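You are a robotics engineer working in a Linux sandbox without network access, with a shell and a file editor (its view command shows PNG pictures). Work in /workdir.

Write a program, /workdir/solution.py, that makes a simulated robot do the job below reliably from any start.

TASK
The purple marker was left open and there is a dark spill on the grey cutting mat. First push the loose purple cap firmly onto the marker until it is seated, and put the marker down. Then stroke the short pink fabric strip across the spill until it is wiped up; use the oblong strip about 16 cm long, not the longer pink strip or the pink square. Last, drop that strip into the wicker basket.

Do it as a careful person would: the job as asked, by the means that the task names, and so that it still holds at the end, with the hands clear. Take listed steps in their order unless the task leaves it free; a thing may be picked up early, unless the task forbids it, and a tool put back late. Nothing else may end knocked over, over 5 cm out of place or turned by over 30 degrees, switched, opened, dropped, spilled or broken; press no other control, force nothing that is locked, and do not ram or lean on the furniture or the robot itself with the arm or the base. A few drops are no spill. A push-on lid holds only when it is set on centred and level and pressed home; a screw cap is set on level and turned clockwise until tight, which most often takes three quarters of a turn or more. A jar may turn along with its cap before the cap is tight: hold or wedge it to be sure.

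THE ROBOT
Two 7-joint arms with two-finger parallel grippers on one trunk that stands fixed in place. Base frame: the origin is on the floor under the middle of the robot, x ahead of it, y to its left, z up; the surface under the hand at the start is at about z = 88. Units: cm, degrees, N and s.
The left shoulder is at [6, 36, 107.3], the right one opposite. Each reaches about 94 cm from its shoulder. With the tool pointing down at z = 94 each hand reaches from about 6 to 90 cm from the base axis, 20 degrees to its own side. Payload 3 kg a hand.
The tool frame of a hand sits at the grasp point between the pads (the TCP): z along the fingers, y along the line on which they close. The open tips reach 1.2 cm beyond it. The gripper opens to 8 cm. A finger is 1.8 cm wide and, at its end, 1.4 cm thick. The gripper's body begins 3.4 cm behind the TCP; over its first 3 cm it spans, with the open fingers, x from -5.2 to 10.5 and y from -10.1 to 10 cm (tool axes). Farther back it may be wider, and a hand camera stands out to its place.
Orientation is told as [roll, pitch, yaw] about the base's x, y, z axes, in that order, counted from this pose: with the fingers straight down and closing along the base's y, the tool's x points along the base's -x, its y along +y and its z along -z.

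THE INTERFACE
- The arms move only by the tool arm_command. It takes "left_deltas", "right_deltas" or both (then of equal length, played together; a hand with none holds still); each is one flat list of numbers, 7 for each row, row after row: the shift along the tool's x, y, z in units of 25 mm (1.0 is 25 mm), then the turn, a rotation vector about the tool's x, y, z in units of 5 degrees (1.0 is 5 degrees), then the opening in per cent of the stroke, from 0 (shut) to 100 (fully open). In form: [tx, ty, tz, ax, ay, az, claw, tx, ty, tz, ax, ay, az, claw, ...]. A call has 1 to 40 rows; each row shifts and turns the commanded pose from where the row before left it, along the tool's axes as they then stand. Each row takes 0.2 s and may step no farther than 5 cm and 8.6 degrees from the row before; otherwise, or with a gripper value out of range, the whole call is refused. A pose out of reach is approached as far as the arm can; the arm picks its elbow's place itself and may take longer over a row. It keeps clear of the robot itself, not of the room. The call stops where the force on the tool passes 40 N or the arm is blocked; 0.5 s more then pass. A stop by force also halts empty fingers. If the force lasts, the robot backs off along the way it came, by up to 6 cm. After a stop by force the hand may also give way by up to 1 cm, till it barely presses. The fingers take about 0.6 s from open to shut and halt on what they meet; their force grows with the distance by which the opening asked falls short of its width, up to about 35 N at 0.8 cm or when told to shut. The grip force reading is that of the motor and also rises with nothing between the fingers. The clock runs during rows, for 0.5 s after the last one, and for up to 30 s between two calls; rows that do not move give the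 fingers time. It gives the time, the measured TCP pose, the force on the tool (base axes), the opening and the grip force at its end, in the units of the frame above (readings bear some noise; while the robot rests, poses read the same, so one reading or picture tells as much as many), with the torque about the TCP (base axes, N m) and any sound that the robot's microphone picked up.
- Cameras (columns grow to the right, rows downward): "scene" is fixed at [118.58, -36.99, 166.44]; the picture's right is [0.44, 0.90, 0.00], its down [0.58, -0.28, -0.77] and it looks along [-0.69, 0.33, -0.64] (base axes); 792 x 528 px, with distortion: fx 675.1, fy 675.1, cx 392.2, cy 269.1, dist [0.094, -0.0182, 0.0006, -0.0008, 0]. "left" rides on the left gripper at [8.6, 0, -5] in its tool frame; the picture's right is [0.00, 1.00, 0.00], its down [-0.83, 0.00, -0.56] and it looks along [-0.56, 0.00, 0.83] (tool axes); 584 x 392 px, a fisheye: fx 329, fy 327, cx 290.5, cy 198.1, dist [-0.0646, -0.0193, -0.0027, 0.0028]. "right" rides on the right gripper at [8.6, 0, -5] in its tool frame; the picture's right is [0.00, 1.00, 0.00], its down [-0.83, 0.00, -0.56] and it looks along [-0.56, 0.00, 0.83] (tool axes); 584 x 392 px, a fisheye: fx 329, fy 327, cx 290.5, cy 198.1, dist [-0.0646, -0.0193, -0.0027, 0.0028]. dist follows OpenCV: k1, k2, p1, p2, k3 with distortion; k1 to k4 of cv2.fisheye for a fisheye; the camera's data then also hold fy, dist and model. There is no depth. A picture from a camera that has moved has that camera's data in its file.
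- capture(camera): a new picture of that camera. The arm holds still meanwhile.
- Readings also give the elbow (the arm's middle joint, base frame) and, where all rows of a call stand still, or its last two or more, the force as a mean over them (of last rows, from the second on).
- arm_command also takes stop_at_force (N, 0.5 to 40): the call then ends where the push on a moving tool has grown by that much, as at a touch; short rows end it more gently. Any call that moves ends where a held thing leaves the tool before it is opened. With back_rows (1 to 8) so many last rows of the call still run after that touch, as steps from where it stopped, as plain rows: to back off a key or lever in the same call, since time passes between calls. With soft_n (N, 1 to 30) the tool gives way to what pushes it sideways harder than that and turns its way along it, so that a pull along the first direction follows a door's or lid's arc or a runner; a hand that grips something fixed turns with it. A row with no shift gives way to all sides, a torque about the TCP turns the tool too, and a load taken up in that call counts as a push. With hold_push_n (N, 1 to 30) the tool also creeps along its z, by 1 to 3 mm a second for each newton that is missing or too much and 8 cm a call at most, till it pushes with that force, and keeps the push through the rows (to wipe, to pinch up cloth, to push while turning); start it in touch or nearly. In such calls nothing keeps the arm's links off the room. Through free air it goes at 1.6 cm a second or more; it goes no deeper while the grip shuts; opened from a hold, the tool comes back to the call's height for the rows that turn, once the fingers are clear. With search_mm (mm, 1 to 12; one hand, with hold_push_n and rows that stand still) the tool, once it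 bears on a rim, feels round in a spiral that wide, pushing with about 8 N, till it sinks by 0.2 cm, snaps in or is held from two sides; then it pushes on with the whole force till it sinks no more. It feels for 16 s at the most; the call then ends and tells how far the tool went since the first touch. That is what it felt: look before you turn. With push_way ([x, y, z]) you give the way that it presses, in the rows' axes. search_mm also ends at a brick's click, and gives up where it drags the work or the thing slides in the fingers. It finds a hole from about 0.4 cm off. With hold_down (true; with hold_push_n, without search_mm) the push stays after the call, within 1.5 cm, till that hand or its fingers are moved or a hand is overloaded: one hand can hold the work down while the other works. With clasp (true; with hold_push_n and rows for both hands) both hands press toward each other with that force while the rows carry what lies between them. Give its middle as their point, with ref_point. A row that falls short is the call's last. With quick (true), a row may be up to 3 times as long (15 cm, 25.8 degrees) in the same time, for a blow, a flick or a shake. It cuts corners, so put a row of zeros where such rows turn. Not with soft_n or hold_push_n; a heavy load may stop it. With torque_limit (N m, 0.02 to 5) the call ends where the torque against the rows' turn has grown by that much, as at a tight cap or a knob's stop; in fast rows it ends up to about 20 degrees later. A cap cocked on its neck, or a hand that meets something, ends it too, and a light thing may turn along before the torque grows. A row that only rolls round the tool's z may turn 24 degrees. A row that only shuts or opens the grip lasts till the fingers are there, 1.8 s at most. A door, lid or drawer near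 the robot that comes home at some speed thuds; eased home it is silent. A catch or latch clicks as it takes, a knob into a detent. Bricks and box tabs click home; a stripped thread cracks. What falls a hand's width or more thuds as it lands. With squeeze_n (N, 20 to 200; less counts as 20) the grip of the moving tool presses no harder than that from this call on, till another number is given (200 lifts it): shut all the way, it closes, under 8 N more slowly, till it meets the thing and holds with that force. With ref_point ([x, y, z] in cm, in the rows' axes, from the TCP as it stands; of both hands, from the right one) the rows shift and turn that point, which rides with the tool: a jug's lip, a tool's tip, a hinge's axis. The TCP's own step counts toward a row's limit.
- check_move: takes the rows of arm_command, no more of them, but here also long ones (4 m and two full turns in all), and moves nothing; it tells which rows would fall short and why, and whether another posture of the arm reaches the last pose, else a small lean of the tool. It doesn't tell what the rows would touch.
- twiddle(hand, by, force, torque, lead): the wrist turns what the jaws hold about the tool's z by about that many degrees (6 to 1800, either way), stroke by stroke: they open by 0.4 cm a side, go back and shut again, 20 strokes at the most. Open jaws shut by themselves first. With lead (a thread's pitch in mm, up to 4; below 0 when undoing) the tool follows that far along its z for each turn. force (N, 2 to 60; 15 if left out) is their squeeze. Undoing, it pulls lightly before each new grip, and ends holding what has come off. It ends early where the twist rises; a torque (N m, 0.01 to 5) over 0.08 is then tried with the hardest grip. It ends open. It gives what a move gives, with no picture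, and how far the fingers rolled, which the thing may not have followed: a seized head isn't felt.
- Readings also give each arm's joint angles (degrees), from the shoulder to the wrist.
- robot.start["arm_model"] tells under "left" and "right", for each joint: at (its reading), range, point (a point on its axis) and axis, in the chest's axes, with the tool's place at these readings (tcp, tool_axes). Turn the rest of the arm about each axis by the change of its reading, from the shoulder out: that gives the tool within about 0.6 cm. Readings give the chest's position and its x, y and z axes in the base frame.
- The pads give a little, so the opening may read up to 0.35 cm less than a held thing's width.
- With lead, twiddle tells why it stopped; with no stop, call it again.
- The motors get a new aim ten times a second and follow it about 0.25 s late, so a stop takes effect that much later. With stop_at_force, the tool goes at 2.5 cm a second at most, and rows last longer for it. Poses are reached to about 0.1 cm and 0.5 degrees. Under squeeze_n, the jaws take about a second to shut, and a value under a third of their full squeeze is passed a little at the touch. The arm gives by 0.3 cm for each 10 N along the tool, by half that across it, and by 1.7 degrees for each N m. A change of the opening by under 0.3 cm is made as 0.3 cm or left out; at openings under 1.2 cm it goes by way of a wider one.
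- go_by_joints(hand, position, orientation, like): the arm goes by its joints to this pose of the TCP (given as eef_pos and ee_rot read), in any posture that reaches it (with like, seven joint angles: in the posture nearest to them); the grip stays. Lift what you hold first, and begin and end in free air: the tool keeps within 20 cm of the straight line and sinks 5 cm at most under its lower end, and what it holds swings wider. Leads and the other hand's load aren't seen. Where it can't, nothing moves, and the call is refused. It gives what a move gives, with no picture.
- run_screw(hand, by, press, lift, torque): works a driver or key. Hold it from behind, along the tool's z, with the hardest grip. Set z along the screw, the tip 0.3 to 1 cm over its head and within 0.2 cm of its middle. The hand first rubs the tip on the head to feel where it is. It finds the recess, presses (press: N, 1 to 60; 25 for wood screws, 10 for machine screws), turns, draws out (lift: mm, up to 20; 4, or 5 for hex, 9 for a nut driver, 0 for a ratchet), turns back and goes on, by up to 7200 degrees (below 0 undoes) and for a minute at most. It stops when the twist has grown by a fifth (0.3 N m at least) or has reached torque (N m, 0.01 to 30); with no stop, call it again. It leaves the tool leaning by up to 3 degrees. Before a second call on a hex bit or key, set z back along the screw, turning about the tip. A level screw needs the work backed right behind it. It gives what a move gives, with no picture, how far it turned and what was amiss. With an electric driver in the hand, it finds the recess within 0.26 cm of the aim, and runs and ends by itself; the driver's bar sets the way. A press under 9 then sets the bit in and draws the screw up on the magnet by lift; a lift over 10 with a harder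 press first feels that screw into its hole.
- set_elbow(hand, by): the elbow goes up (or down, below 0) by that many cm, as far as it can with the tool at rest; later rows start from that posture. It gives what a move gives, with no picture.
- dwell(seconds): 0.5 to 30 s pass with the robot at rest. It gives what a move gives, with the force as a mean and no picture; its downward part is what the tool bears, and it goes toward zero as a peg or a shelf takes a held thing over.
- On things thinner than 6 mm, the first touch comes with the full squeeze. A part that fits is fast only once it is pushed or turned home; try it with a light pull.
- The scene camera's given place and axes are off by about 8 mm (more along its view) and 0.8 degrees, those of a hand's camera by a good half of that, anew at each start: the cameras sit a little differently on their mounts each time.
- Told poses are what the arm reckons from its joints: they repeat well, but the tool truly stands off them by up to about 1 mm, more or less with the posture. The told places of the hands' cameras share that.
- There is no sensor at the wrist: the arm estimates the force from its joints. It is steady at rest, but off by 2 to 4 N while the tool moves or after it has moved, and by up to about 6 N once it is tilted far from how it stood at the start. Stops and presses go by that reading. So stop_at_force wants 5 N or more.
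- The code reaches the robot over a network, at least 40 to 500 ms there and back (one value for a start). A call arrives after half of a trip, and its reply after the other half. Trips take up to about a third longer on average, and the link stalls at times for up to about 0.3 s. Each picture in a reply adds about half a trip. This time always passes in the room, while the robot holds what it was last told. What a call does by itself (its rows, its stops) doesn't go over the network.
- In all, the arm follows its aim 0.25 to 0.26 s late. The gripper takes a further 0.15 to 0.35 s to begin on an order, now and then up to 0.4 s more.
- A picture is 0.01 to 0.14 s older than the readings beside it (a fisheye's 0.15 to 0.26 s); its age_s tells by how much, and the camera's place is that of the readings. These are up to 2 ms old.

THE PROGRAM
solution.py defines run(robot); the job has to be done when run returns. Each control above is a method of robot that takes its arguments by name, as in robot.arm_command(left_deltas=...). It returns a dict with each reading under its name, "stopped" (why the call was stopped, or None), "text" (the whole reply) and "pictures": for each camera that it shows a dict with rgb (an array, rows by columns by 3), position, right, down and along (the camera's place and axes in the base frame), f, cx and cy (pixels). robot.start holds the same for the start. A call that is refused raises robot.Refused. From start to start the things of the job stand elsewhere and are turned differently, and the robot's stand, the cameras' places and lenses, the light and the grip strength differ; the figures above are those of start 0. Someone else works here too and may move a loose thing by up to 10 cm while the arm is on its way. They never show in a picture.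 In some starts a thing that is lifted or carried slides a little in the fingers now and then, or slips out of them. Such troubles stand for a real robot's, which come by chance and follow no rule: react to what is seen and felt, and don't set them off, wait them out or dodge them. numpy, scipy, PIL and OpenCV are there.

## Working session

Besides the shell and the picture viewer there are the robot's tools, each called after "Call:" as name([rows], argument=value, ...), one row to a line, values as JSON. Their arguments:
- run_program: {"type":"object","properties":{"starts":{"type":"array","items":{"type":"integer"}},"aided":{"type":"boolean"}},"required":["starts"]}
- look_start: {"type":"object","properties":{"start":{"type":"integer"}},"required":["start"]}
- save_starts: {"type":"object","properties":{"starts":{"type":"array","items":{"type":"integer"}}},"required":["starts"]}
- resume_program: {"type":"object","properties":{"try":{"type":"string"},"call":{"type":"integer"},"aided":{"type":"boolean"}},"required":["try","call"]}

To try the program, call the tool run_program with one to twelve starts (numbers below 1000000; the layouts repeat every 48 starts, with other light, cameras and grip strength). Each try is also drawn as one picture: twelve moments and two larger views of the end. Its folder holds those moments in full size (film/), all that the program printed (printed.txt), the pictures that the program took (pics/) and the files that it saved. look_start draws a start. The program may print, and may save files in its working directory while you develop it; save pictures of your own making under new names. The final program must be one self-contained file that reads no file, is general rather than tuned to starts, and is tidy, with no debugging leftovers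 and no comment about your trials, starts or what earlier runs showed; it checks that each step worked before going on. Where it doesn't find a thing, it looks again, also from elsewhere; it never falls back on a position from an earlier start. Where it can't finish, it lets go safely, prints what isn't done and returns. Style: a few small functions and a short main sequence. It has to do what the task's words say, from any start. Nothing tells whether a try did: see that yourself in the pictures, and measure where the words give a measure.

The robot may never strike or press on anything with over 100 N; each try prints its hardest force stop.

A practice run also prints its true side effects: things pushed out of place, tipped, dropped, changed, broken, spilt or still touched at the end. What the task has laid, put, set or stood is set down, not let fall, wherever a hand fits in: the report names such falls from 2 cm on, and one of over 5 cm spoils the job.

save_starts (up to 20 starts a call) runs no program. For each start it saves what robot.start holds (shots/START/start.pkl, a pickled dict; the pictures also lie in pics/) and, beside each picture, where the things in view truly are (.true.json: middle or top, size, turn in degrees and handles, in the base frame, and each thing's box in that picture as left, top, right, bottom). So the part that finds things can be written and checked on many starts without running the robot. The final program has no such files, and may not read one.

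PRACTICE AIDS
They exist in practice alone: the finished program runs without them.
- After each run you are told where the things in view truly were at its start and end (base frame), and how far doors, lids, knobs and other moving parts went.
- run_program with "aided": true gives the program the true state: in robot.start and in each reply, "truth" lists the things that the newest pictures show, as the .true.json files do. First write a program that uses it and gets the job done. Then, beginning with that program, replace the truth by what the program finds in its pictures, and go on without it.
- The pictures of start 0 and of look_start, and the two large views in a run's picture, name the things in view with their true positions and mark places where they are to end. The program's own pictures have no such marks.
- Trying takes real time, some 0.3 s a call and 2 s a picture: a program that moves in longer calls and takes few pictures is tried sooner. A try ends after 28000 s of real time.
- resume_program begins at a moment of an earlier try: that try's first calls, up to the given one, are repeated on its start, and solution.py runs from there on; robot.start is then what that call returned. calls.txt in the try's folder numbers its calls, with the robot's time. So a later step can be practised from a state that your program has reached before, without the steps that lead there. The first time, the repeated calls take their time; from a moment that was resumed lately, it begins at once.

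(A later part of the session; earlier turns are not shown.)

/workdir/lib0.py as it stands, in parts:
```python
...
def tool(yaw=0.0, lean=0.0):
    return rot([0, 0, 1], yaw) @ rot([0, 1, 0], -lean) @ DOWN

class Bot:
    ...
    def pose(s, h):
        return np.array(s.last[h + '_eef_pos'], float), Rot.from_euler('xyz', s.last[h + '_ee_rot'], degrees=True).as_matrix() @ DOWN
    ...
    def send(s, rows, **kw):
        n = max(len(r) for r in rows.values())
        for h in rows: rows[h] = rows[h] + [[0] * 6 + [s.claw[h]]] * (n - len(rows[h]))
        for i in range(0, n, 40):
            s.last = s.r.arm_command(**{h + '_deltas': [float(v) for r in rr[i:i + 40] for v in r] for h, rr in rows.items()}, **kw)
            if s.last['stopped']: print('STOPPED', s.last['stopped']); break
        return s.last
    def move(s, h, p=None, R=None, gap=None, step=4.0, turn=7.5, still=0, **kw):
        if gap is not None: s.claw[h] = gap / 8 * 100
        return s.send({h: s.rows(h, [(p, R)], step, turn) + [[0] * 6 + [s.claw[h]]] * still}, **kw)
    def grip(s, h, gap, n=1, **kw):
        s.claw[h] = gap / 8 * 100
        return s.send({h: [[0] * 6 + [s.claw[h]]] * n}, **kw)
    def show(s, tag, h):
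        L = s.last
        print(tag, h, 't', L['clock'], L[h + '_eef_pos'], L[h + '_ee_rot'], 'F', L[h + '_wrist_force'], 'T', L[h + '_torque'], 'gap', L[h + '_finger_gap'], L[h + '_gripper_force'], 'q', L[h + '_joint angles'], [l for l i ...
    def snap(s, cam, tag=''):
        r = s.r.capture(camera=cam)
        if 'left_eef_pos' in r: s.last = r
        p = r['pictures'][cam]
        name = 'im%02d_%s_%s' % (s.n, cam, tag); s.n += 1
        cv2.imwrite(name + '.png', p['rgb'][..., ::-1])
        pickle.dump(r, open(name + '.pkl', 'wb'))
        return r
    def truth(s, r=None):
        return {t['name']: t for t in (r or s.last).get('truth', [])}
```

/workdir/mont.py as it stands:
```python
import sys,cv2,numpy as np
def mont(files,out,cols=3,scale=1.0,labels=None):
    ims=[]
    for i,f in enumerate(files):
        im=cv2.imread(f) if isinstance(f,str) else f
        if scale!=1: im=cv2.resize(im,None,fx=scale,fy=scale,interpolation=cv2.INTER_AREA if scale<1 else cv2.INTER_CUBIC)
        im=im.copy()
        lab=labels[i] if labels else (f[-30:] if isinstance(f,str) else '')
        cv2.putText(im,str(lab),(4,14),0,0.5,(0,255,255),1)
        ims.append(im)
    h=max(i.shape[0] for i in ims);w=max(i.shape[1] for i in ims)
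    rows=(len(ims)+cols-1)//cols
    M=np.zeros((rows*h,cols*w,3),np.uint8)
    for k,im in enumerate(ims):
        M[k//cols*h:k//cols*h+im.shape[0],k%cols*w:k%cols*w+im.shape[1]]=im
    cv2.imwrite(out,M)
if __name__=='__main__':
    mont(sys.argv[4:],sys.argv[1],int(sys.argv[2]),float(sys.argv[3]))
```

View /workdir/runs/003_start0/film.png

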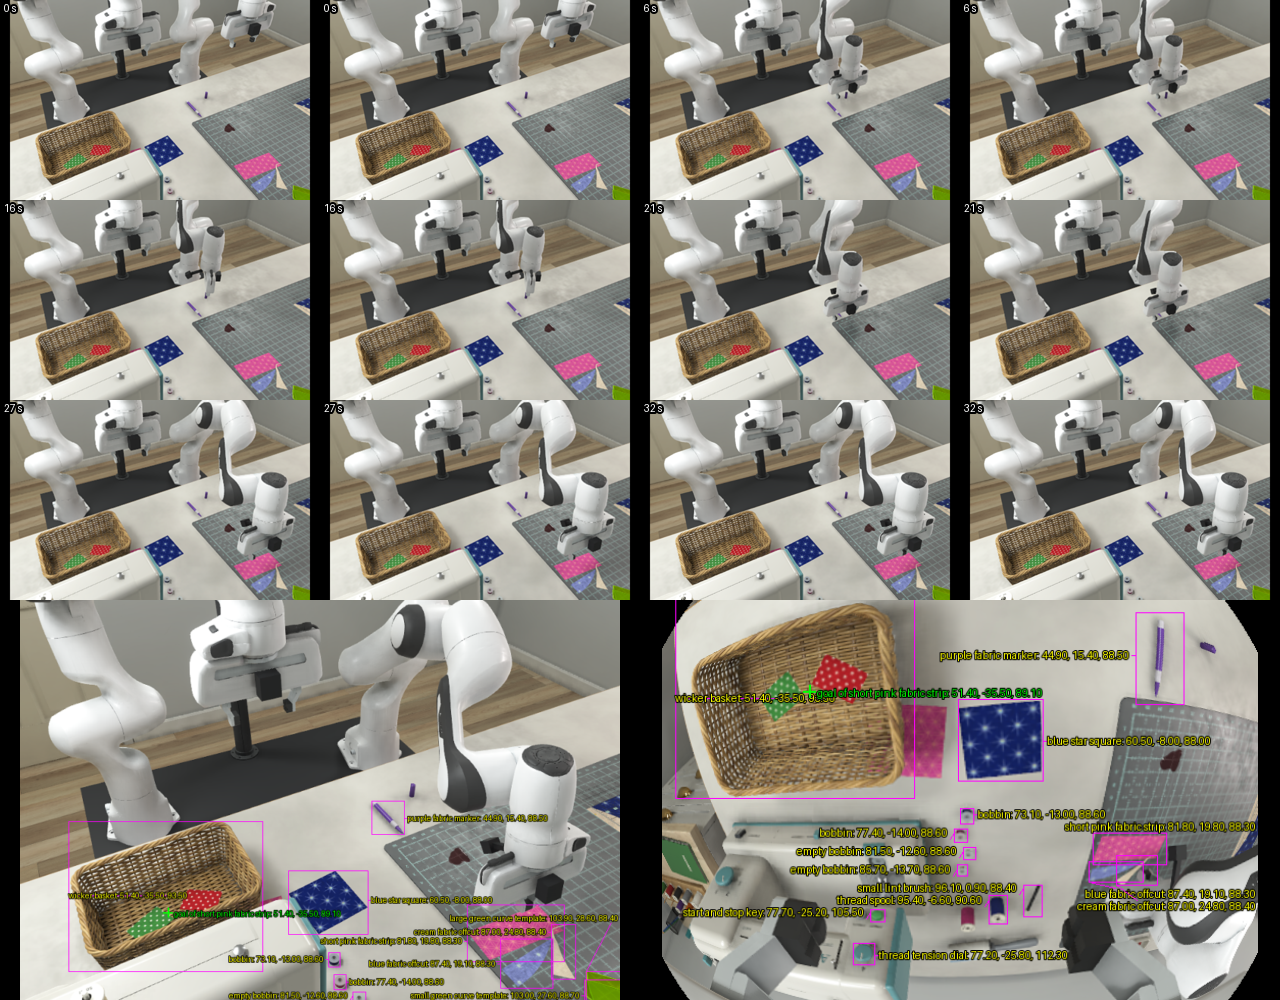

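```bash
cd /workdir; cat > e2.py <<'E'
def tshow(b, r):
    T = b.truth(r)
    for n in ('purple marker cap', 'purple fabric marker'):
        if n in T: print('   ', n, T[n]['centre'], T[n]['yaw'], T[n]['tilt'])

def run(robot):
    b = Bot(robot)
    T = b.truth(robot.start)
    cap = np.array(T['purple marker cap']['centre']); mk = np.array(T['purple fabric marker']['centre']); yaw = T['purple fabric marker']['yaw'] + 90
    b.move('left', cap + [0, 0, 8], tool(yaw), gap=3); b.show('over', 'left'); b.snap('left', 'over')
    b.move('left', cap + [0, 0, 0.9], tool(yaw), step=2); b.show('at', 'left'); b.snap('left', 'at')
    b.grip('left', 0, squeeze_n=200); b.show('grip', 'left'); tshow(b, b.snap('left', 'grip'))
    b.move('left', cap + [0, 0, 8], step=2); b.show('up', 'left'); tshow(b, b.snap('left', 'up'))
    b.move('left', [50, 45, 106], tool(0)); b.show('away', 'left')
    b.move('right', mk + [0, 0, 25], tool(yaw), gap=3); b.show('over', 'right')
    b.move('right', mk + [0, 0, 8], tool(yaw)); b.show('over', 'right'); b.snap('right', 'over')
    b.move('right', [mk[0], mk[1], 89.35], tool(yaw), step=2); b.show('at', 'right'); b.snap('right', 'at')
    b.grip('right', 0); b.show('grip', 'right'); tshow(b, b.snap('right', 'grip'))
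    b.move('right', [mk[0], mk[1], 103], step=2); b.show('up', 'right'); tshow(b, b.snap('right', 'up'))
    az, inc = 70, 25
    Rm = tool(az, inc); m = -Rm[:, 0]
    P = np.array([50, 22, 103.])
    b.move('right', P - m * 6.4 - Rm[:, 2] * 0.8, Rm); b.show('pre', 'right')
    z = -m; x = Rm[:, 1] * (1 if Rm[0, 1] < 0 else -1); Rc = np.column_stack([x, np.cross(z, x), z])
    b.move('left', P + m * 9, Rc); b.show('pre', 'left'); tshow(b, b.snap('left', 'pre9'))
    b.move('left', P + m * 3.7, Rc, step=2); b.show('pre', 'left'); tshow(b, b.snap('left', 'pre')); b.snap('scene', 'pre')
    for i in range(8):
        b.send({'left': [[0, 0, 0.1, 0, 0, 0, 0]] * 3 + [[0] * 7] * 2}, stop_at_force=30); b.show('push%d' % i, 'left'); b.show('      ', 'right')
        tshow(b, b.snap('left', 'push'))
        if b.last['stopped']: break
    b.grip('left', 3); b.show('rel', 'left')
    b.move('left', P + m * 8, Rc, step=2); tshow(b, b.snap('left', 'rel')); b.snap('scene', 'rel')
E
sed -i "s/, 'q', L\[h + '_joint angles'\], \[l for l in L\['text'\].split('\\\\n') if not l.startswith(('left_', 'right_', 'chest', 'clock'))\])/, 'q', [round(v) for v in L[h + '_joint angles']], [l for l in L['text'].split('\\\\n') if not l.startswith(('left_', 'right_', 'chest', 'clock', 'left joints', 'right joints'))])/" lib0.py; grep -n "print(tag" lib0.py; cat lib0.py e2.py > solution.py
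```

```text
48:        print(tag, h, 't', L['clock'], L[h + '_eef_pos'], L[h + '_ee_rot'], 'F', L[h + '_wrist_force'], 'T', L[h + '_torque'], 'gap', L[h + '_finger_gap'], L[h + '_gripper_force'], 'q', [round(v) for v in L[h + '_joint angles']], [l for l in L['text'].split('\n') if not l.startswith(('left_', 'right_', 'chest', 'clock', 'left joints', 'right joints'))])
```

Call:
run_program(starts=[0], aided=true)

```text
start 0: the program ran to its end; ended at 62 s after 44 calls; force stops 0; side effects: marker/cap tipped; marker is still touched; picture: runs/004_start0/film.png
truly, at the start (base frame, cm): purple fabric marker middle [44.9, 15.4, 88.5], turned -88.0 degrees; short pink fabric strip middle [81.8, 19.8, 88.3], its own corners [[79.0, 27.8, 88.3], [78.3, 11.9, 88.3], [84.6, 11.6, 88.3], [85.4, 27.7, 88.3]], 100% lying open; wicker basket middle [51.4, -35.5, 93.5], turned 93.0 degrees; thread tension dial middle [77.2, -25.8, 112.3], turned to 90.0 degrees (shut 0.0, open 180.0); purple marker cap middle [40.1, 25.2, 89.8], turned -88.0 degrees; thread take-up lever middle [78.5, -29.5, 114.1], slid to 0.0 (shut -0.1, open 4.0); start and stop key middle [77.7, -25.2, 105.5], slid to -0.0 (shut 0.0, open 0.3); backstitch key middle [77.8, -27.6, 105.5], slid to -0.0 (shut 0.0, open 0.3); blue star square middle [60.5, -8.0, 88.0], its own corners [[54.1, -3.0, 88.0], [55.5, -14.3, 88.0], [66.8, -13.0, 88.0], [65.4, -1.7, 88.0]], 100% lying open; pink flower square middle [60.5, -22.0, 88.0], its own corners [[55.3, -15.8, 88.0], [54.4, -27.2, 88.0], [65.7, -28.2, 88.0], [66.6, -16.9, 88.0]], 100% lying open; red dotted scrap middle [50.1, -30.4, 88.9], its own corners [[50.4, -34.8, 88.9], [54.0, -28.8, 88.9], [49.8, -26.1, 88.9],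 [46.1, -32.1, 88.9]], 100% lying open; needle bar middle [82.0, -26.7, 102.9], slid to 0.0 (shut 0.0, open 3.0); bobbin cover middle [75.4, -26.9, 95.5], slid to 0.0 (shut 0.0, open 3.4); presser bar middle [83.7, -26.6, 102.3], slid to 0.8 (shut 0.0, open 0.8); bobbin middle [77.4, -26.8, 94.7], turned -88.0 degrees; bobbin middle [73.1, -13.0, 88.6], turned -88.0 degrees
truly, at the end (base frame, cm): purple fabric marker middle [47.7, 15.7, 99.9], turned -10.0 degrees; short pink fabric strip middle [81.8, 19.8, 88.3], its own corners [[79.0, 27.8, 88.3], [78.3, 11.9, 88.3], [84.6, 11.6, 88.3], [85.4, 27.7, 88.3]], 100% lying open; wicker basket middle [51.4, -35.5, 93.5], turned 93.0 degrees; purple marker cap middle [49.8, 21.2, 102.4], turned -179.0 degrees; blue star square middle [60.5, -8.0, 88.0], its own corners [[54.1, -3.0, 88.0], [55.5, -14.3, 88.0], [66.8, -13.0, 88.0], [65.4, -1.7, 88.0]], 100% lying open; bobbin middle [73.1, -13.0, 88.6], turned -88.0 degrees; blue fabric offcut middle [87.4, 19.1, 88.3], its own corners [[85.8, 24.3, 88.3], [86.9, 12.2, 88.3], [90.5, 12.5, 88.3], [88.8, 19.3, 88.3]], 100% lying open; cream fabric offcut middle [87.0, 24.8, 88.4], its own corners [[84.5, 29.2, 88.4], [84.6, 25.6, 88.4], [91.2, 19.3, 88.3], [93.4, 22.0, 88.3]], 100% lying open; pink flower square middle [60.5, -22.0, 88.0], its own corners [[55.3, -15.8, 88.0], [54.4, -27.2, 88.0], [65.7, -28.2, 88.0], [66.6, -16.9, 88.0]], 100% lying open; bobbin middle [77.4, -14.0, 88.6], turned -88.0 degrees
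truly, parts that move: thread tension dial turns from 0 (shut) to 180 (open) degrees: 90 at the start, 90 to 90 on the way, 90 at the end; thread take-up lever slides from -1 (shut) to 40 (open) mm: 0 at the start, 0 to 0 on the way, 0 at the end; start and stop key slides from 0 (shut) to 3 (open) mm: -0 at the start, -0 to -0 on the way, -0 at the end; backstitch key slides from 0 (shut) to 3 (open) mm: -0 at the start, -0 to -0 on the way, -0 at the end; needle bar slides from 0 (shut) to 30 (open) mm: 0 at the start, 0 to 0 on the way, 0 at the end; bobbin cover slides from 0 (shut) to 34 (open) mm: 0 at the start, 0 to 0 on the way, 0 at the end; presser bar slides from 0 (shut) to 8 (open) mm: 8 at the start, 8 to 8 on the way, 8 at the end
1.5] T [0.03, -0.09, -0.06] gap 0.94 34.8 q [16, 19, 36, 116, -4, 25, -18] []
    purple marker cap [50.2, 22.5, 103.2] -109.0 65
    purple fabric marker [48.1, 16.5, 100.3] -10.0 65
push3 left t 45.3 [50.32, 22.81, 103.29] [-64.9, -0.2, -19.8] F [5.5, 6.9, 4.6] T [0.35, 0.16, -0.06] gap 1.2 34.3 q [5, 4, -10, 128, 56, 90, -49] []
       right t 45.3 [47.88, 16.06, 100.89] [-0.1, -24.7, 70.0] F [-3.3, -4.5, -2.7] T [-0.09, -0.03, -0.02] gap 0.94 35.0 q [16, 19, 36, 116, -4, 25, -18] []
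    purple marker cap [50.0, 22.0, 102.9] -109.0 65
    purple fabric marker [48.0, 16.4, 100.2] -10.0 65
push4 left t 47.9 [50.25, 22.56, 103.09] [-64.9, -0.3, -19.5] F [7.5, 12.9, 8.0] T [0.5, -0.01, 0.09] gap 1.2 35.4 q [5, 4, -10, 129, 56, 89, -49] []
       right t 47.9 [47.85, 15.81, 100.67] [0.0, -24.5, 69.9] F [-6.4, -12.1, -4.7] T [-0.07, 0.04, 0.06] gap 0.94 34.7 q [16, 18, 36, 116, -4, 25, -19] []
    purple marker cap [49.9, 21.8, 102.7] -109.0 65
    purple fabric marker [48.0, 16.1, 100.0] -10.0 66
push5 left t 50.6 [50.21, 22.33, 102.89] [-64.6, -0.4, -19.2] F [9.6, 21.0, 10.5] T [0.5, -0.14, 0.15] gap 1.2 35.1 q [5, 4, -9, 130, 57, 88, -49] []
       right t 50.6 [47.82, 15.58, 100.5] [0.1, -24.1, 69.7] F [-8.8, -18.4, -6.6] T [-0.17, 0.05, 0.06] gap 0.94 34.5 q [16, 18, 36, 117, -4, 26, -19] []
    purple marker cap [49.9, 21.5, 102.5] -109.0 65
    purple fabric marker [48.0, 15.9, 99.8] -11.0 66
push6 left t 53.3 [50.09, 21.9, 102.67] [-64.6, -0.3, -19.2] F [10.9, 25.1, 12.6] T [0.48, -0.16, 0.18] gap 1.2 35.2 q [5, 4, -9, 130, 57, 88, -49] []
       right t 53.3 [47.81, 15.45, 100.3] [0.4, -23.8, 69.4] F [-11.3, -23.4, -10.0] T [-0.14, 0.02, 0.04] gap 0.94 35.3 q [16, 18, 36, 117, -4, 26, -18] []
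    purple marker cap [49.8, 21.1, 102.3] -109.0 64
    purple fabric marker [47.8, 15.5, 99.5] -10.0 65
push7 left t 56.0 [49.82, 21.23, 102.36] [-64.6, -0.3, -19.2] F [12.1, 25.0, 12.8] T [0.48, -0.06, 0.04] gap 1.2 35.0 q [6, 4, -9, 130, 58, 87, -49] []
       right t 56.0 [47.8, 15.47, 100.31] [0.4, -23.9, 69.4] F [-11.3, -23.3, -10.1] T [-0.11, -0.06, -0.02] gap 0.94 34.3 q [16, 18, 36, 117, -4, 26, -18] []
    purple marker cap [49.5, 20.5, 102.0] -109.0 64
    purple fabric marker [47.6, 14.9, 99.2] -11.0 65
rel left t 58.3 [49.25, 20.04, 101.91] [-65.0, 0.3, -20.2] F [1.5, 0.2, 1.9] T [0.34, -0.04, -0.08] gap 3.0 0.0 q [6, 4, -8, 131, 58, 87, -49] []
    purple marker cap [49.8, 21.2, 102.4] -179.0 77
    purple fabric marker [47.7, 15.7, 99.9] -10.0 64
```

```bash
cd /workdir; cut -c1-220 runs/004_start0/printed.txt | head -36; ls runs/004_start0/*.png; python3 mont.py v/a.png 3 1.0 runs/004_start0/im{02,05,06,07,09,12,13,15,18,19,10,20}*.png
```

```text
over left t 2.2 [40.02, 25.26, 97.8] [0.0, -0.2, 2.1] F [0.3, -1.1, 2.6] T [0.24, 0.06, 0.11] gap 3.0 0.0 q [7, -26, 11, 160, 7, 46, 14] []
at left t 4.7 [40.07, 25.13, 90.66] [0.0, 0.2, 2.0] F [0.1, 0.9, 1.1] T [-0.01, 0.03, 0.05] gap 3.0 0.0 q [6, -15, 13, 163, 6, 32, 15] []
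grip left t 7.0 [40.1, 25.11, 90.69] [0.0, 0.2, 2.0] F [-0.3, 0.9, 1.2] T [-0.06, 0.01, 0.05] gap 1.2 34.7 q [6, -15, 12, 163, 6, 32, 15] []
    purple marker cap [40.1, 25.1, 89.8] -88.0 0
    purple fabric marker [44.9, 15.4, 88.5] -88.0 90
up left t 9.4 [40.08, 25.19, 97.81] [0.0, 0.2, 2.0] F [1.3, 0.7, -0.3] T [-0.05, 0.18, -0.03] gap 1.2 35.1 q [7, -26, 11, 160, 7, 46, 14] []
    purple marker cap [40.1, 25.2, 96.9] -88.0 0
    purple fabric marker [44.9, 15.4, 88.5] -88.0 90
away left t 12.4 [50.02, 45.05, 106.01] [0.1, 0.0, 0.1] F [-0.2, 1.2, 1.1] T [-0.01, -0.09, -0.01] gap 1.2 34.9 q [-5, -16, -6, 138, -2, 58, -10] []
over right t 15.1 [44.8, 15.48, 113.52] [0.0, -0.1, 1.9] F [0.6, 0.1, 0.5] T [0.1, -0.05, 0.09] gap 2.98 0.0 q [33, 17, 24, 88, -7, 76, 55] []
over right t 17.1 [44.92, 15.31, 96.55] [0.1, -0.1, 1.9] F [0.2, 0.1, -0.1] T [-0.03, -0.07, 0.02] gap 2.98 0.2 q [34, 24, 22, 104, -11, 54, 58] []
at right t 19.7 [44.82, 15.4, 89.3] [0.0, 0.2, 2.5] F [-0.3, -0.3, 0.5] T [0.0, -0.07, 0.17] gap 2.98 0.0 q [35, 30, 20, 105, -13, 47, 59] []
grip right t 22.0 [44.83, 15.38, 89.33] [0.0, 0.1, 2.4] F [-0.5, -0.3, 0.7] T [-0.01, -0.08, 0.16] gap 0.94 34.7 q [35, 30, 20, 105, -13, 47, 59] []
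    purple marker cap [50.0, 45.0, 105.1] -90.0 0
    purple fabric marker [44.9, 15.4, 88.5] -88.0 90
up right t 25.1 [45.0, 15.4, 102.95] [0.0, 0.2, 2.4] F [0.3, 1.1, -0.7] T [0.01, 0.06, -0.1] gap 0.94 34.9 q [33, 20, 22, 99, -8, 62, 56] []
    purple marker cap [50.0, 45.0, 105.1] -90.0 0
    purple fabric marker [45.0, 15.4, 102.1] -88.0 90
pre right t 28.8 [47.91, 16.2, 101.08] [-0.2, -25.0, 69.6] F [-1.0, -0.4, -0.7] T [0.05, -0.21, -0.09] gap 0.94 34.8 q [16, 19, 36, 116, -4, 25, -18] []
pre left t 31.7 [52.77, 29.65, 106.94] [-65.1, -0.1, -20.0] F [0.5, 1.4, 1.0] T [0.27, 0.06, 0.06] gap 1.2 35.5 q [0, 7, -14, 119, 51, 100, -48] []
    purple marker cap [52.5, 28.9, 106.5] -109.0 65
    purple fabric marker [48.1, 16.5, 100.3] -10.0 65
pre left t 34.0 [51.1, 25.2, 104.45] [-65.0, -0.1, -20.0] F [1.5, 2.0, 1.5] T [0.38, 0.0, 0.06] gap 1.2 34.7 q [3, 5, -11, 126, 54, 93, -48] []
    purple marker cap [50.8, 24.4, 104.1] -109.0 65
    purple fabric marker [48.1, 16.5, 100.3] -10.0 65
push0 left t 37.4 [50.87, 24.52, 104.17] [-65.0, -0.1, -20.0] F [1.3, 2.5, 3.0] T [0.4, 0.07, 0.05] gap 1.2 35.2 q [4, 5, -11, 126, 54, 92, -49] []
       right t 37.4 [47.94, 16.18, 101.08] [-0.2, -25.0, 70.0] F [-1.1, -0.5, -0.8] T [0.1, -0.17, -0.11] gap 0.94 34.8 q [16, 19, 36, 116, -4, 25, -18] []
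    purple marker cap [50.6, 23.8, 103.8] -109.0 65
    purple fabric marker [48.1, 16.5, 100.3] -10.0 65
push1 left t 40.1 [50.65, 23.88, 103.85] [-65.0, -0.1, -20.0] F [0.8, 2.2, 2.2] T [0.41, 0.05, 0.08] gap 1.2 34.9 q [4, 5, -10, 127, 55, 92, -49] []
       right t 40.1 [47.94, 16.18, 101.07] [-0.2, -25.0, 70.0] F [-1.1, -0.5, -0.8] T [0.1, -0.19, -0.12] gap 0.94 34.6 q [16, 19, 36, 116, -4, 25, -18] []
    purple marker cap [50.3, 23.1, 103.5] -109.0 65
    purple fabric marker [48.1, 16.5, 100.3] -10.0 65
push2 left t 42.7 [50.48, 23.26, 103.53] [-65.0, -0.1, -20.0] F [2.5, 0.8, 2.6] T [0.41, 0.06, -0.06] gap 1.2 34.9 q [4, 5, -10, 128, 55, 91, -49] []
       right t 42.7 [47.93, 16.18, 101.05] [-0.2, -24.9, 70.0] F [-1.3, -0.7, -1.5] T [0.03, -0.09, -0.06] gap 0.94 34.8 q [16, 19, 36, 116, -4, 25, -18] []
    purple marker cap [50.2, 22.5, 103.2] -109.0 65
runs/004_start0/film.png
runs/004_start0/im00_left_over.png
runs/004_start0/im01_left_at.png
runs/004_start0/im02_left_grip.png
runs/004_start0/im03_left_up.png
runs/004_start0/im04_right_over.png
runs/004_start0/im05_right_at.png
runs/004_start0/im06_right_grip.png
runs/004_start0/im07_right_up.png
runs/004_start0/im08_left_pre9.png
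runs/004_start0/im09_left_pre.png
runs/004_start0/im10_scene_pre.png
runs/004_start0/im11_left_push.png
runs/004_start0/im12_left_push.png
runs/004_start0/im13_left_push.png
runs/004_start0/im14_left_push.png
runs/004_start0/im15_left_push.png
runs/004_start0/im16_left_push.png
runs/004_start0/im17_left_push.png
runs/004_start0/im18_left_push.png
runs/004_start0/im19_left_rel.png
runs/004_start0/im20_scene_rel.png
```

View /workdir/v/a.png

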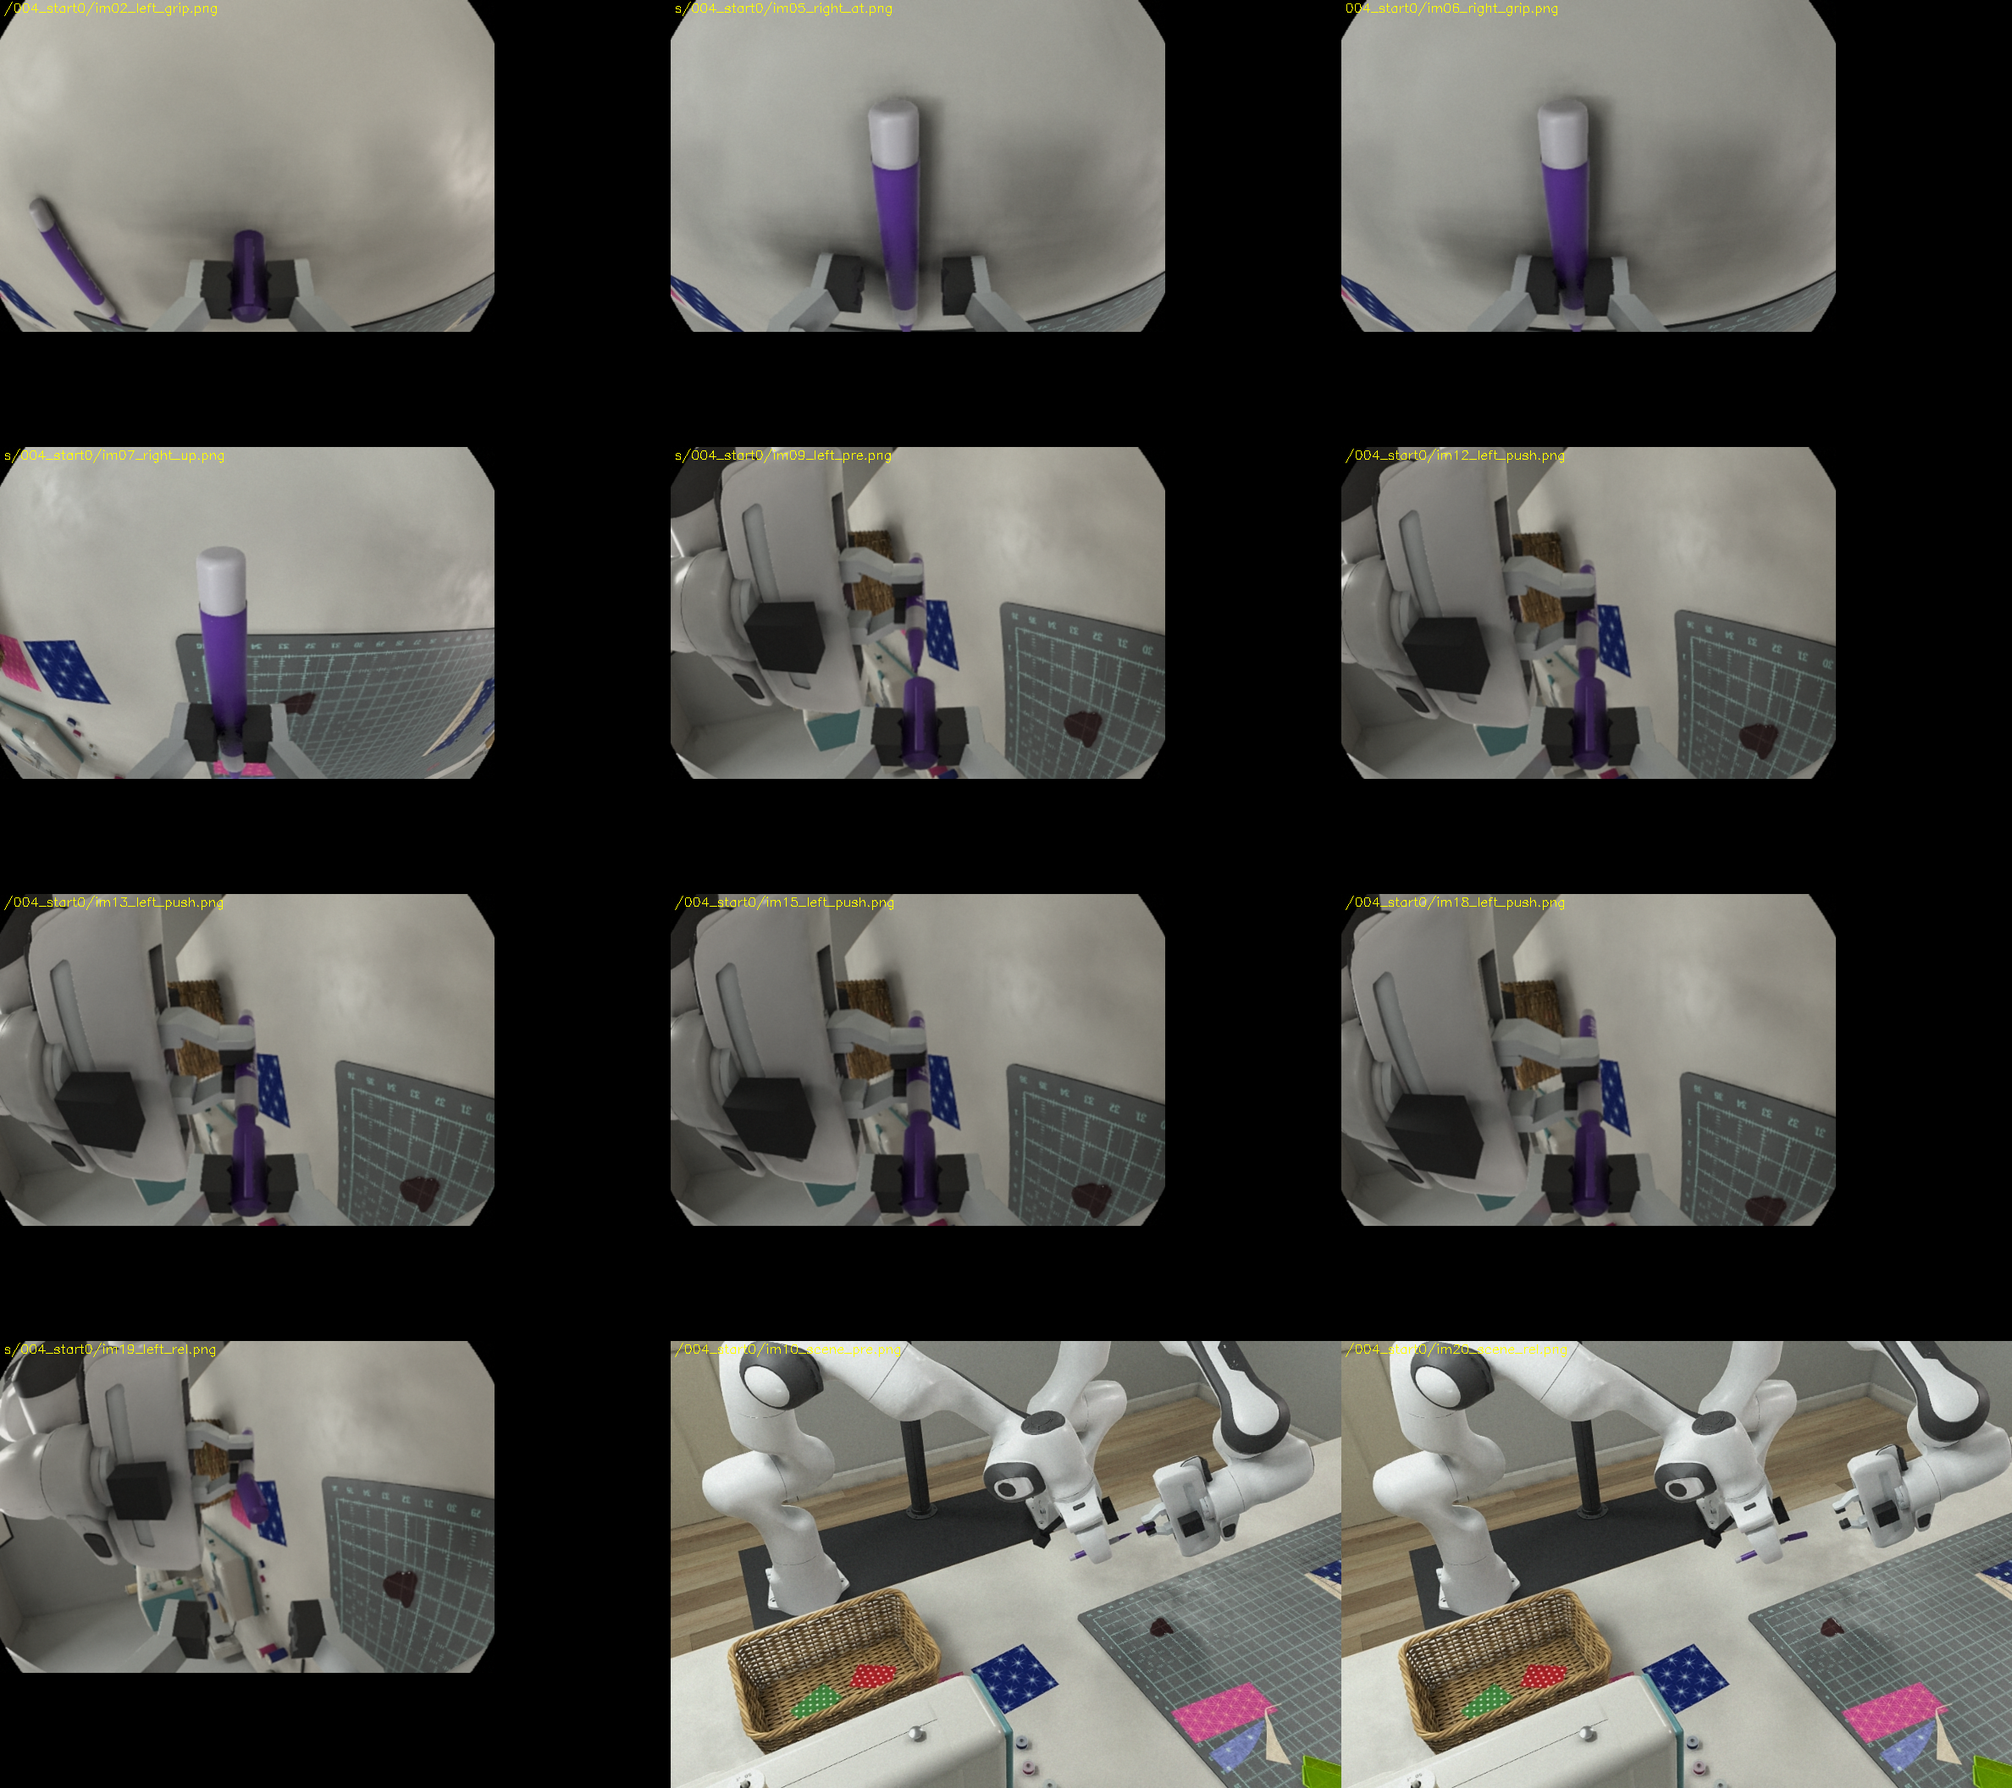

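```bash
cd /workdir; python3 - <<'E'
import cv2,glob
from mont import mont
fs=[glob.glob(f'runs/004_start0/im{k:02d}*.png')[0] for k in (9,11,12,13,14,18,19)]
ims=[cv2.imread(f)[110:390,235:355] for f in fs]
ims=[(i.astype(float)*1.6).clip(0,255).astype('uint8') for i in ims]
ims.append(cv2.imread('runs/003_start0/im06_left_mk.png')[0:280,235:355])
mont(ims,'v/a.png',8,2.1)
E
cat runs/004_start0/calls.txt | sed -n 18,30p
```

```text
18 25.5 s capture
19 28.8 s arm_command
20 31.7 s arm_command
21 32.2 s capture
22 34.0 s arm_command
23 34.5 s capture
24 35.2 s capture
25 37.4 s arm_command
26 37.9 s capture
27 40.1 s arm_command
28 40.5 s capture
29 42.7 s arm_command
30 43.1 s capture
```

View /workdir/v/a.png

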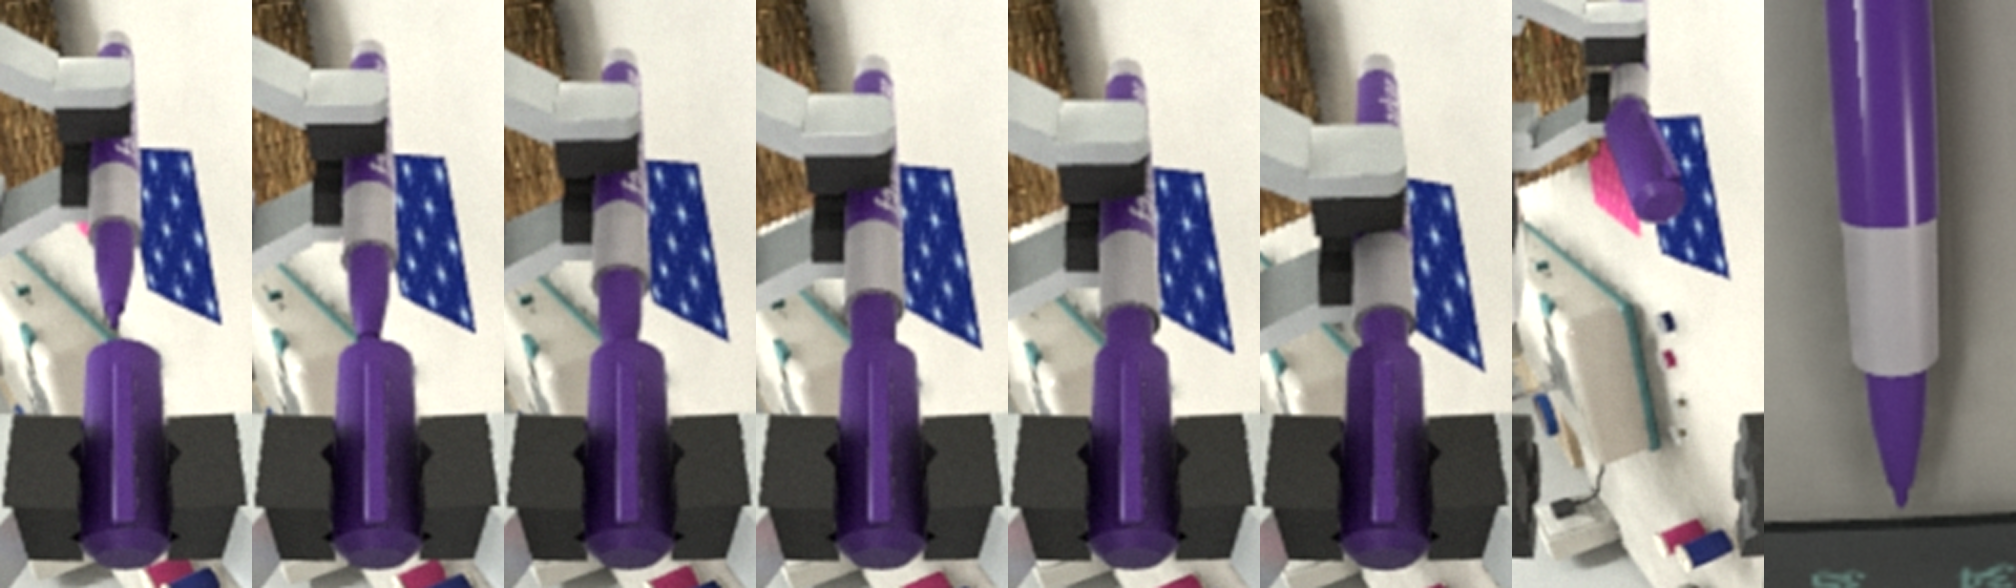

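```bash
cd /workdir; cat > e3.py <<'E'
def tshow(b, r):
    T = b.truth(r)
    c, m = [np.array(T[n]['centre']) for n in ('purple marker cap', 'purple fabric marker')]
    p, R = b.pose('left')
    print('    cap-marker in left tool', np.round(R.T @ (c - m), 2), 'cap in tool', np.round(R.T @ (c - p), 2), T['purple marker cap']['tilt'], T['purple fabric marker']['tilt'])

def run(robot):
    b = Bot(robot); b.claw = {'left': 0, 'right': 0}
    b.send({'left': [[0, 0, 0.15, 0, 0, 0, 0]] * 10 + [[0] * 7] * 2}, stop_at_force=5); b.show('touch', 'left'); b.show('     ', 'right')
    tshow(b, b.snap('left', 'touch'))
    b.send({'left': [[0] * 7] * 3}, hold_push_n=20, search_mm=3); b.show('search', 'left'); b.show('     ', 'right')
    tshow(b, b.snap('left', 'search'))
    b.send({'left': [[0, 0, 0.05, 0, 0, 0, 0]] * 5 + [[0] * 7] * 2}, stop_at_force=30); b.show('push', 'left'); b.show('      ', 'right')
    tshow(b, b.snap('left', 'push'))
    for i in range(8):
        b.send({'left': [[0, 0, -0.05, 0, 0, 0, 0]] * 2 + [[0] * 7] * 2}); b.show('pull', 'left'); b.show('      ', 'right')
    tshow(b, b.snap('left', 'pull'))
E
cat lib0.py e3.py > solution.py
```

```text
(no output)
```

Call:
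resume_program(try="runs/004_start0", call=22, aided=true)

```text
start 0: the program ran to its end; ended at 65 s after 15 calls; force stops 0; side effects: marker/cap tipped; marker is still touched; marker/cap is still touched; picture: runs/005_start0/film.png
truly, at the start (base frame, cm): purple fabric marker middle [44.9, 15.4, 88.5], turned -88.0 degrees; short pink fabric strip middle [81.8, 19.8, 88.3], its own corners [[79.0, 27.8, 88.3], [78.3, 11.9, 88.3], [84.6, 11.6, 88.3], [85.4, 27.7, 88.3]], 100% lying open; wicker basket middle [51.4, -35.5, 93.5], turned 93.0 degrees; thread tension dial middle [77.2, -25.8, 112.3], turned to 90.0 degrees (shut 0.0, open 180.0); purple marker cap middle [40.1, 25.2, 89.8], turned -88.0 degrees; thread take-up lever middle [78.5, -29.5, 114.1], slid to 0.0 (shut -0.1, open 4.0); start and stop key middle [77.7, -25.2, 105.5], slid to -0.0 (shut 0.0, open 0.3); backstitch key middle [77.8, -27.6, 105.5], slid to -0.0 (shut 0.0, open 0.3); blue star square middle [60.5, -8.0, 88.0], its own corners [[54.1, -3.0, 88.0], [55.5, -14.3, 88.0], [66.8, -13.0, 88.0], [65.4, -1.7, 88.0]], 100% lying open; pink flower square middle [60.5, -22.0, 88.0], its own corners [[55.3, -15.8, 88.0], [54.4, -27.2, 88.0], [65.7, -28.2, 88.0], [66.6, -16.9, 88.0]], 100% lying open; red dotted scrap middle [50.1, -30.4, 88.9], its own corners [[50.4, -34.8, 88.9], [54.0, -28.8, 88.9], [49.8, -26.1, 88.9], [46.1, -32.1, 88.9]], 100% lying open; needle bar middle [82.0, -26.7, 102.9], slid to 0.0 (shut 0.0, open 3.0); bobbin cover middle [75.4, -26.9, 95.5], slid to 0.0 (shut 0.0, open 3.4); presser bar middle [83.7, -26.6, 102.3], slid to 0.8 (shut 0.0, open 0.8); bobbin middle [77.4, -26.8, 94.7], turned -88.0 degrees; bobbin middle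 [73.1, -13.0, 88.6], turned -88.0 degrees
truly, at the end (base frame, cm): purple fabric marker middle [48.0, 15.9, 99.7], turned -10.0 degrees; short pink fabric strip middle [81.8, 19.8, 88.3], its own corners [[79.0, 27.8, 88.3], [78.3, 11.9, 88.3], [84.6, 11.6, 88.3], [85.4, 27.7, 88.3]], 100% lying open; wicker basket middle [51.4, -35.5, 93.5], turned 93.0 degrees; purple marker cap middle [50.1, 21.9, 102.6], turned -110.0 degrees; blue star square middle [60.5, -8.0, 88.0], its own corners [[54.1, -3.0, 88.0], [55.5, -14.3, 88.0], [66.8, -13.0, 88.0], [65.4, -1.7, 88.0]], 100% lying open; bobbin middle [73.1, -13.0, 88.6], turned -88.0 degrees; blue fabric offcut middle [87.4, 19.1, 88.3], its own corners [[85.8, 24.3, 88.3], [86.9, 12.2, 88.3], [90.5, 12.5, 88.3], [88.8, 19.3, 88.3]], 100% lying open; pink flower square middle [60.5, -22.0, 88.0], its own corners [[55.3, -15.8, 88.0], [54.4, -27.2, 88.0], [65.7, -28.2, 88.0], [66.6, -16.9, 88.0]], 100% lying open; cream fabric offcut middle [87.0, 24.8, 88.4], its own corners [[84.5, 29.2, 88.4], [84.6, 25.6, 88.4], [91.2, 19.3, 88.3], [93.4, 22.0, 88.3]], 100% lying open; bobbin middle [77.4, -14.0, 88.6], turned -88.0 degrees
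truly, parts that move: thread tension dial turns from 0 (shut) to 180 (open) degrees: 90 at the start, 90 to 90 on the way, 90 at the end; thread take-up lever slides from -1 (shut) to 40 (open) mm: 0 at the start, 0 to 0 on the way, 0 at the end; start and stop key slides from 0 (shut) to 3 (open) mm: -0 at the start, -0 to -0 on the way, -0 at the end; backstitch key slides from 0 (shut) to 3 (open) mm: -0 at the start, -0 to -0 on the way, -0 at the end; needle bar slides from 0 (shut) to 30 (open) mm: 0 at the start, 0 to 0 on the way, 0 at the end; bobbin cover slides from 0 (shut) to 34 (open) mm: 0 at the start, 0 to 0 on the way, 0 at the end; presser bar slides from 0 (shut) to 8 (open) mm: 8 at the start, 8 to 8 on the way, 8 at the end
[-65.0, -0.6, -19.1] F [3.5, 5.2, 3.6] T [0.33, -0.08, -0.11] gap 1.2 35.2 q [5, 4, -9, 130, 58, 87, -50] []
       right t 51.6 [47.81, 15.46, 100.37] [0.0, -24.0, 70.0] F [-2.6, -5.4, -1.5] T [0.1, 0.0, 0.03] gap 0.94 35.4 q [16, 18, 36, 117, -4, 26, -19] []
pull left t 53.4 [49.97, 21.52, 102.39] [-65.0, -0.5, -19.1] F [2.0, 3.0, 2.0] T [0.27, -0.11, -0.16] gap 1.2 35.2 q [5, 4, -9, 130, 58, 88, -50] []
       right t 53.4 [47.84, 15.58, 100.44] [0.0, -24.1, 70.0] F [-1.5, -3.2, -1.3] T [0.13, -0.04, -0.01] gap 0.94 35.2 q [16, 18, 36, 117, -4, 26, -19] []
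pull left t 55.2 [49.99, 21.57, 102.44] [-65.1, -0.5, -19.2] F [0.6, -1.3, 1.0] T [0.27, -0.12, -0.16] gap 1.2 35.0 q [5, 4, -9, 130, 58, 88, -50] []
       right t 55.2 [47.85, 15.64, 100.46] [0.0, -24.1, 70.0] F [-0.2, 0.4, -0.3] T [0.12, -0.07, -0.02] gap 0.94 34.9 q [16, 19, 36, 117, -4, 26, -19] []
pull left t 56.9 [50.05, 21.66, 102.53] [-65.1, -0.5, -19.2] F [-0.7, -4.8, -0.1] T [0.31, -0.14, -0.26] gap 1.2 34.4 q [5, 4, -9, 130, 57, 88, -49] []
       right t 56.9 [47.88, 15.74, 100.56] [0.0, -24.2, 70.0] F [1.5, 3.5, 0.9] T [0.12, -0.12, -0.11] gap 0.94 34.8 q [16, 19, 36, 116, -4, 26, -19] []
pull left t 58.7 [50.06, 21.71, 102.57] [-65.1, -0.5, -19.3] F [-1.4, -7.1, -0.3] T [0.3, -0.17, -0.27] gap 1.2 35.3 q [5, 4, -9, 130, 57, 88, -49] []
       right t 58.7 [47.88, 15.78, 100.59] [0.0, -24.2, 69.9] F [2.6, 5.4, 1.1] T [0.12, -0.09, -0.12] gap 0.94 35.2 q [16, 19, 36, 116, -4, 26, -19] []
pull left t 60.4 [50.04, 21.81, 102.66] [-65.1, -0.5, -19.3] F [-3.0, -9.2, -0.9] T [0.33, -0.2, -0.22] gap 1.2 35.3 q [5, 4, -9, 130, 57, 88, -49] []
       right t 60.4 [47.91, 15.91, 100.65] [-0.1, -24.3, 70.0] F [4.0, 8.2, 1.9] T [0.11, -0.1, -0.05] gap 0.94 35.3 q [16, 19, 36, 116, -4, 26, -18] []
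pull left t 62.2 [50.07, 21.91, 102.72] [-65.2, -0.4, -19.5] F [-4.0, -11.3, -1.1] T [0.37, -0.19, -0.26] gap 1.2 34.5 q [5, 4, -9, 130, 57, 88, -49] []
       right t 62.2 [47.91, 15.96, 100.72] [-0.1, -24.4, 70.0] F [4.7, 10.3, 2.3] T [0.1, -0.13, -0.04] gap 0.94 34.8 q [16, 19, 36, 116, -4, 26, -18] []
pull left t 64.0 [50.39, 22.68, 102.99] [-65.0, -0.6, -19.1] F [0.9, 1.1, 1.0] T [0.24, -0.16, -0.09] gap 1.2 35.0 q [4, 4, -9, 129, 57, 89, -49] ['heard: pop']
       right t 64.0 [47.82, 15.61, 100.47] [0.0, -24.1, 69.9] F [0.0, 0.4, -0.7] T [-0.01, 0.07, 0.08] gap 0.94 34.6 q [16, 18, 36, 117, -4, 26, -19] ['heard: pop']
    cap-marker in left tool [-0.05  0.06 -6.99] cap in tool [0.02 0.   0.92] 65 66
```

```bash
cd /workdir; head -12 runs/005_start0/printed.txt; python3 - <<'E'
import cv2,glob
from mont import mont
fs=sorted(glob.glob(f'runs/005_start0/im*.png'))
ims=[cv2.imread(f)[110:390,235:355] for f in fs]
ims=[(i.astype(float)*1.6).clip(0,255).astype('uint8') for i in ims]
mont(ims,'v/a.png',4,2.1)
E
```

```text
STOPPED stopped in row 9 (left hand): the force on the tool changed by as much as was asked; the commanded pose now lies on the row's line, as far along as the tool got
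touch left t 36.9 [50.33, 22.85, 103.32] [-65.0, -0.1, -20.0] F [1.3, 1.7, 3.8] T [0.4, -0.05, -0.04] gap 1.2 34.9 q [5, 5, -10, 128, 56, 90, -49] ["stopped in row 9 (left hand): the force on the tool changed by as much as was asked; the commanded pose now lies on the row's line, as far along as the tool got"]
      right t 36.9 [47.86, 16.13, 100.91] [-0.2, -24.7, 70.1] F [-0.5, -0.3, -0.5] T [0.03, -0.1, -0.04] gap 0.94 34.8 q [16, 19, 36, 116, -4, 26, -18] ["stopped in row 9 (left hand): the force on the tool changed by as much as was asked; the commanded pose now lies on the row's line, as far along as the tool got"]
    cap-marker in left tool [ 0.03  0.07 -6.53] cap in tool [0.05 0.04 0.92] 65 65
STOPPED stopped in row 3 (left hand): it sank and bears again, or is held from two sides; the commanded pose is now the measured one
search left t 46.1 [49.98, 21.55, 102.45] [-65.0, -0.5, -19.2] F [3.1, 1.0, 3.8] T [0.47, -0.07, -0.23] gap 1.2 35.0 q [5, 4, -9, 130, 58, 88, -50] ['the left tool went since the first touch: [-0.25, -1.18, -0.75]', 'heard: snap', 'stopped in row 3 (left hand): it sank and bears again, or is held from two sides; the commanded pose is now the measured one']
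      right t 46.1 [47.83, 15.59, 100.47] [0.0, -24.2, 70.1] F [-1.2, -1.5, -0.7] T [0.06, 0.04, -0.02] gap 0.94 34.5 q [16, 19, 36, 117, -4, 26, -19] ['the left tool went since the first touch: [-0.25, -1.18, -0.75]', 'heard: snap', 'stopped in row 3 (left hand): it sank and bears again, or is held from two sides; the commanded pose is now the measured one']
    cap-marker in left tool [-0.01  0.02 -5.71] cap in tool [ 0.02 -0.02  0.87] 65 66
push left t 49.1 [49.92, 21.37, 102.28] [-64.9, -0.6, -19.0] F [4.3, 7.7, 4.3] T [0.41, -0.1, -0.03] gap 1.2 35.0 q [6, 4, -9, 130, 58, 87, -50] []
       right t 49.1 [47.8, 15.42, 100.33] [0.0, -24.0, 70.0] F [-3.6, -7.3, -1.9] T [0.15, 0.01, 0.07] gap 0.94 35.0 q [16, 18, 36, 117, -4, 26, -19] []
    cap-marker in left tool [-0.04  0.12 -5.67] cap in tool [ 0.06 -0.01  0.91] 65 66
pull left t 51.6 [49.96, 21.42, 102.32] [-65.0, -0.6, -19.1] F [3.5, 5.2, 3.6] T [0.33, -0.08, -0.11] gap 1.2 35.2 q [5, 4, -9, 130, 58, 87, -50] []
```

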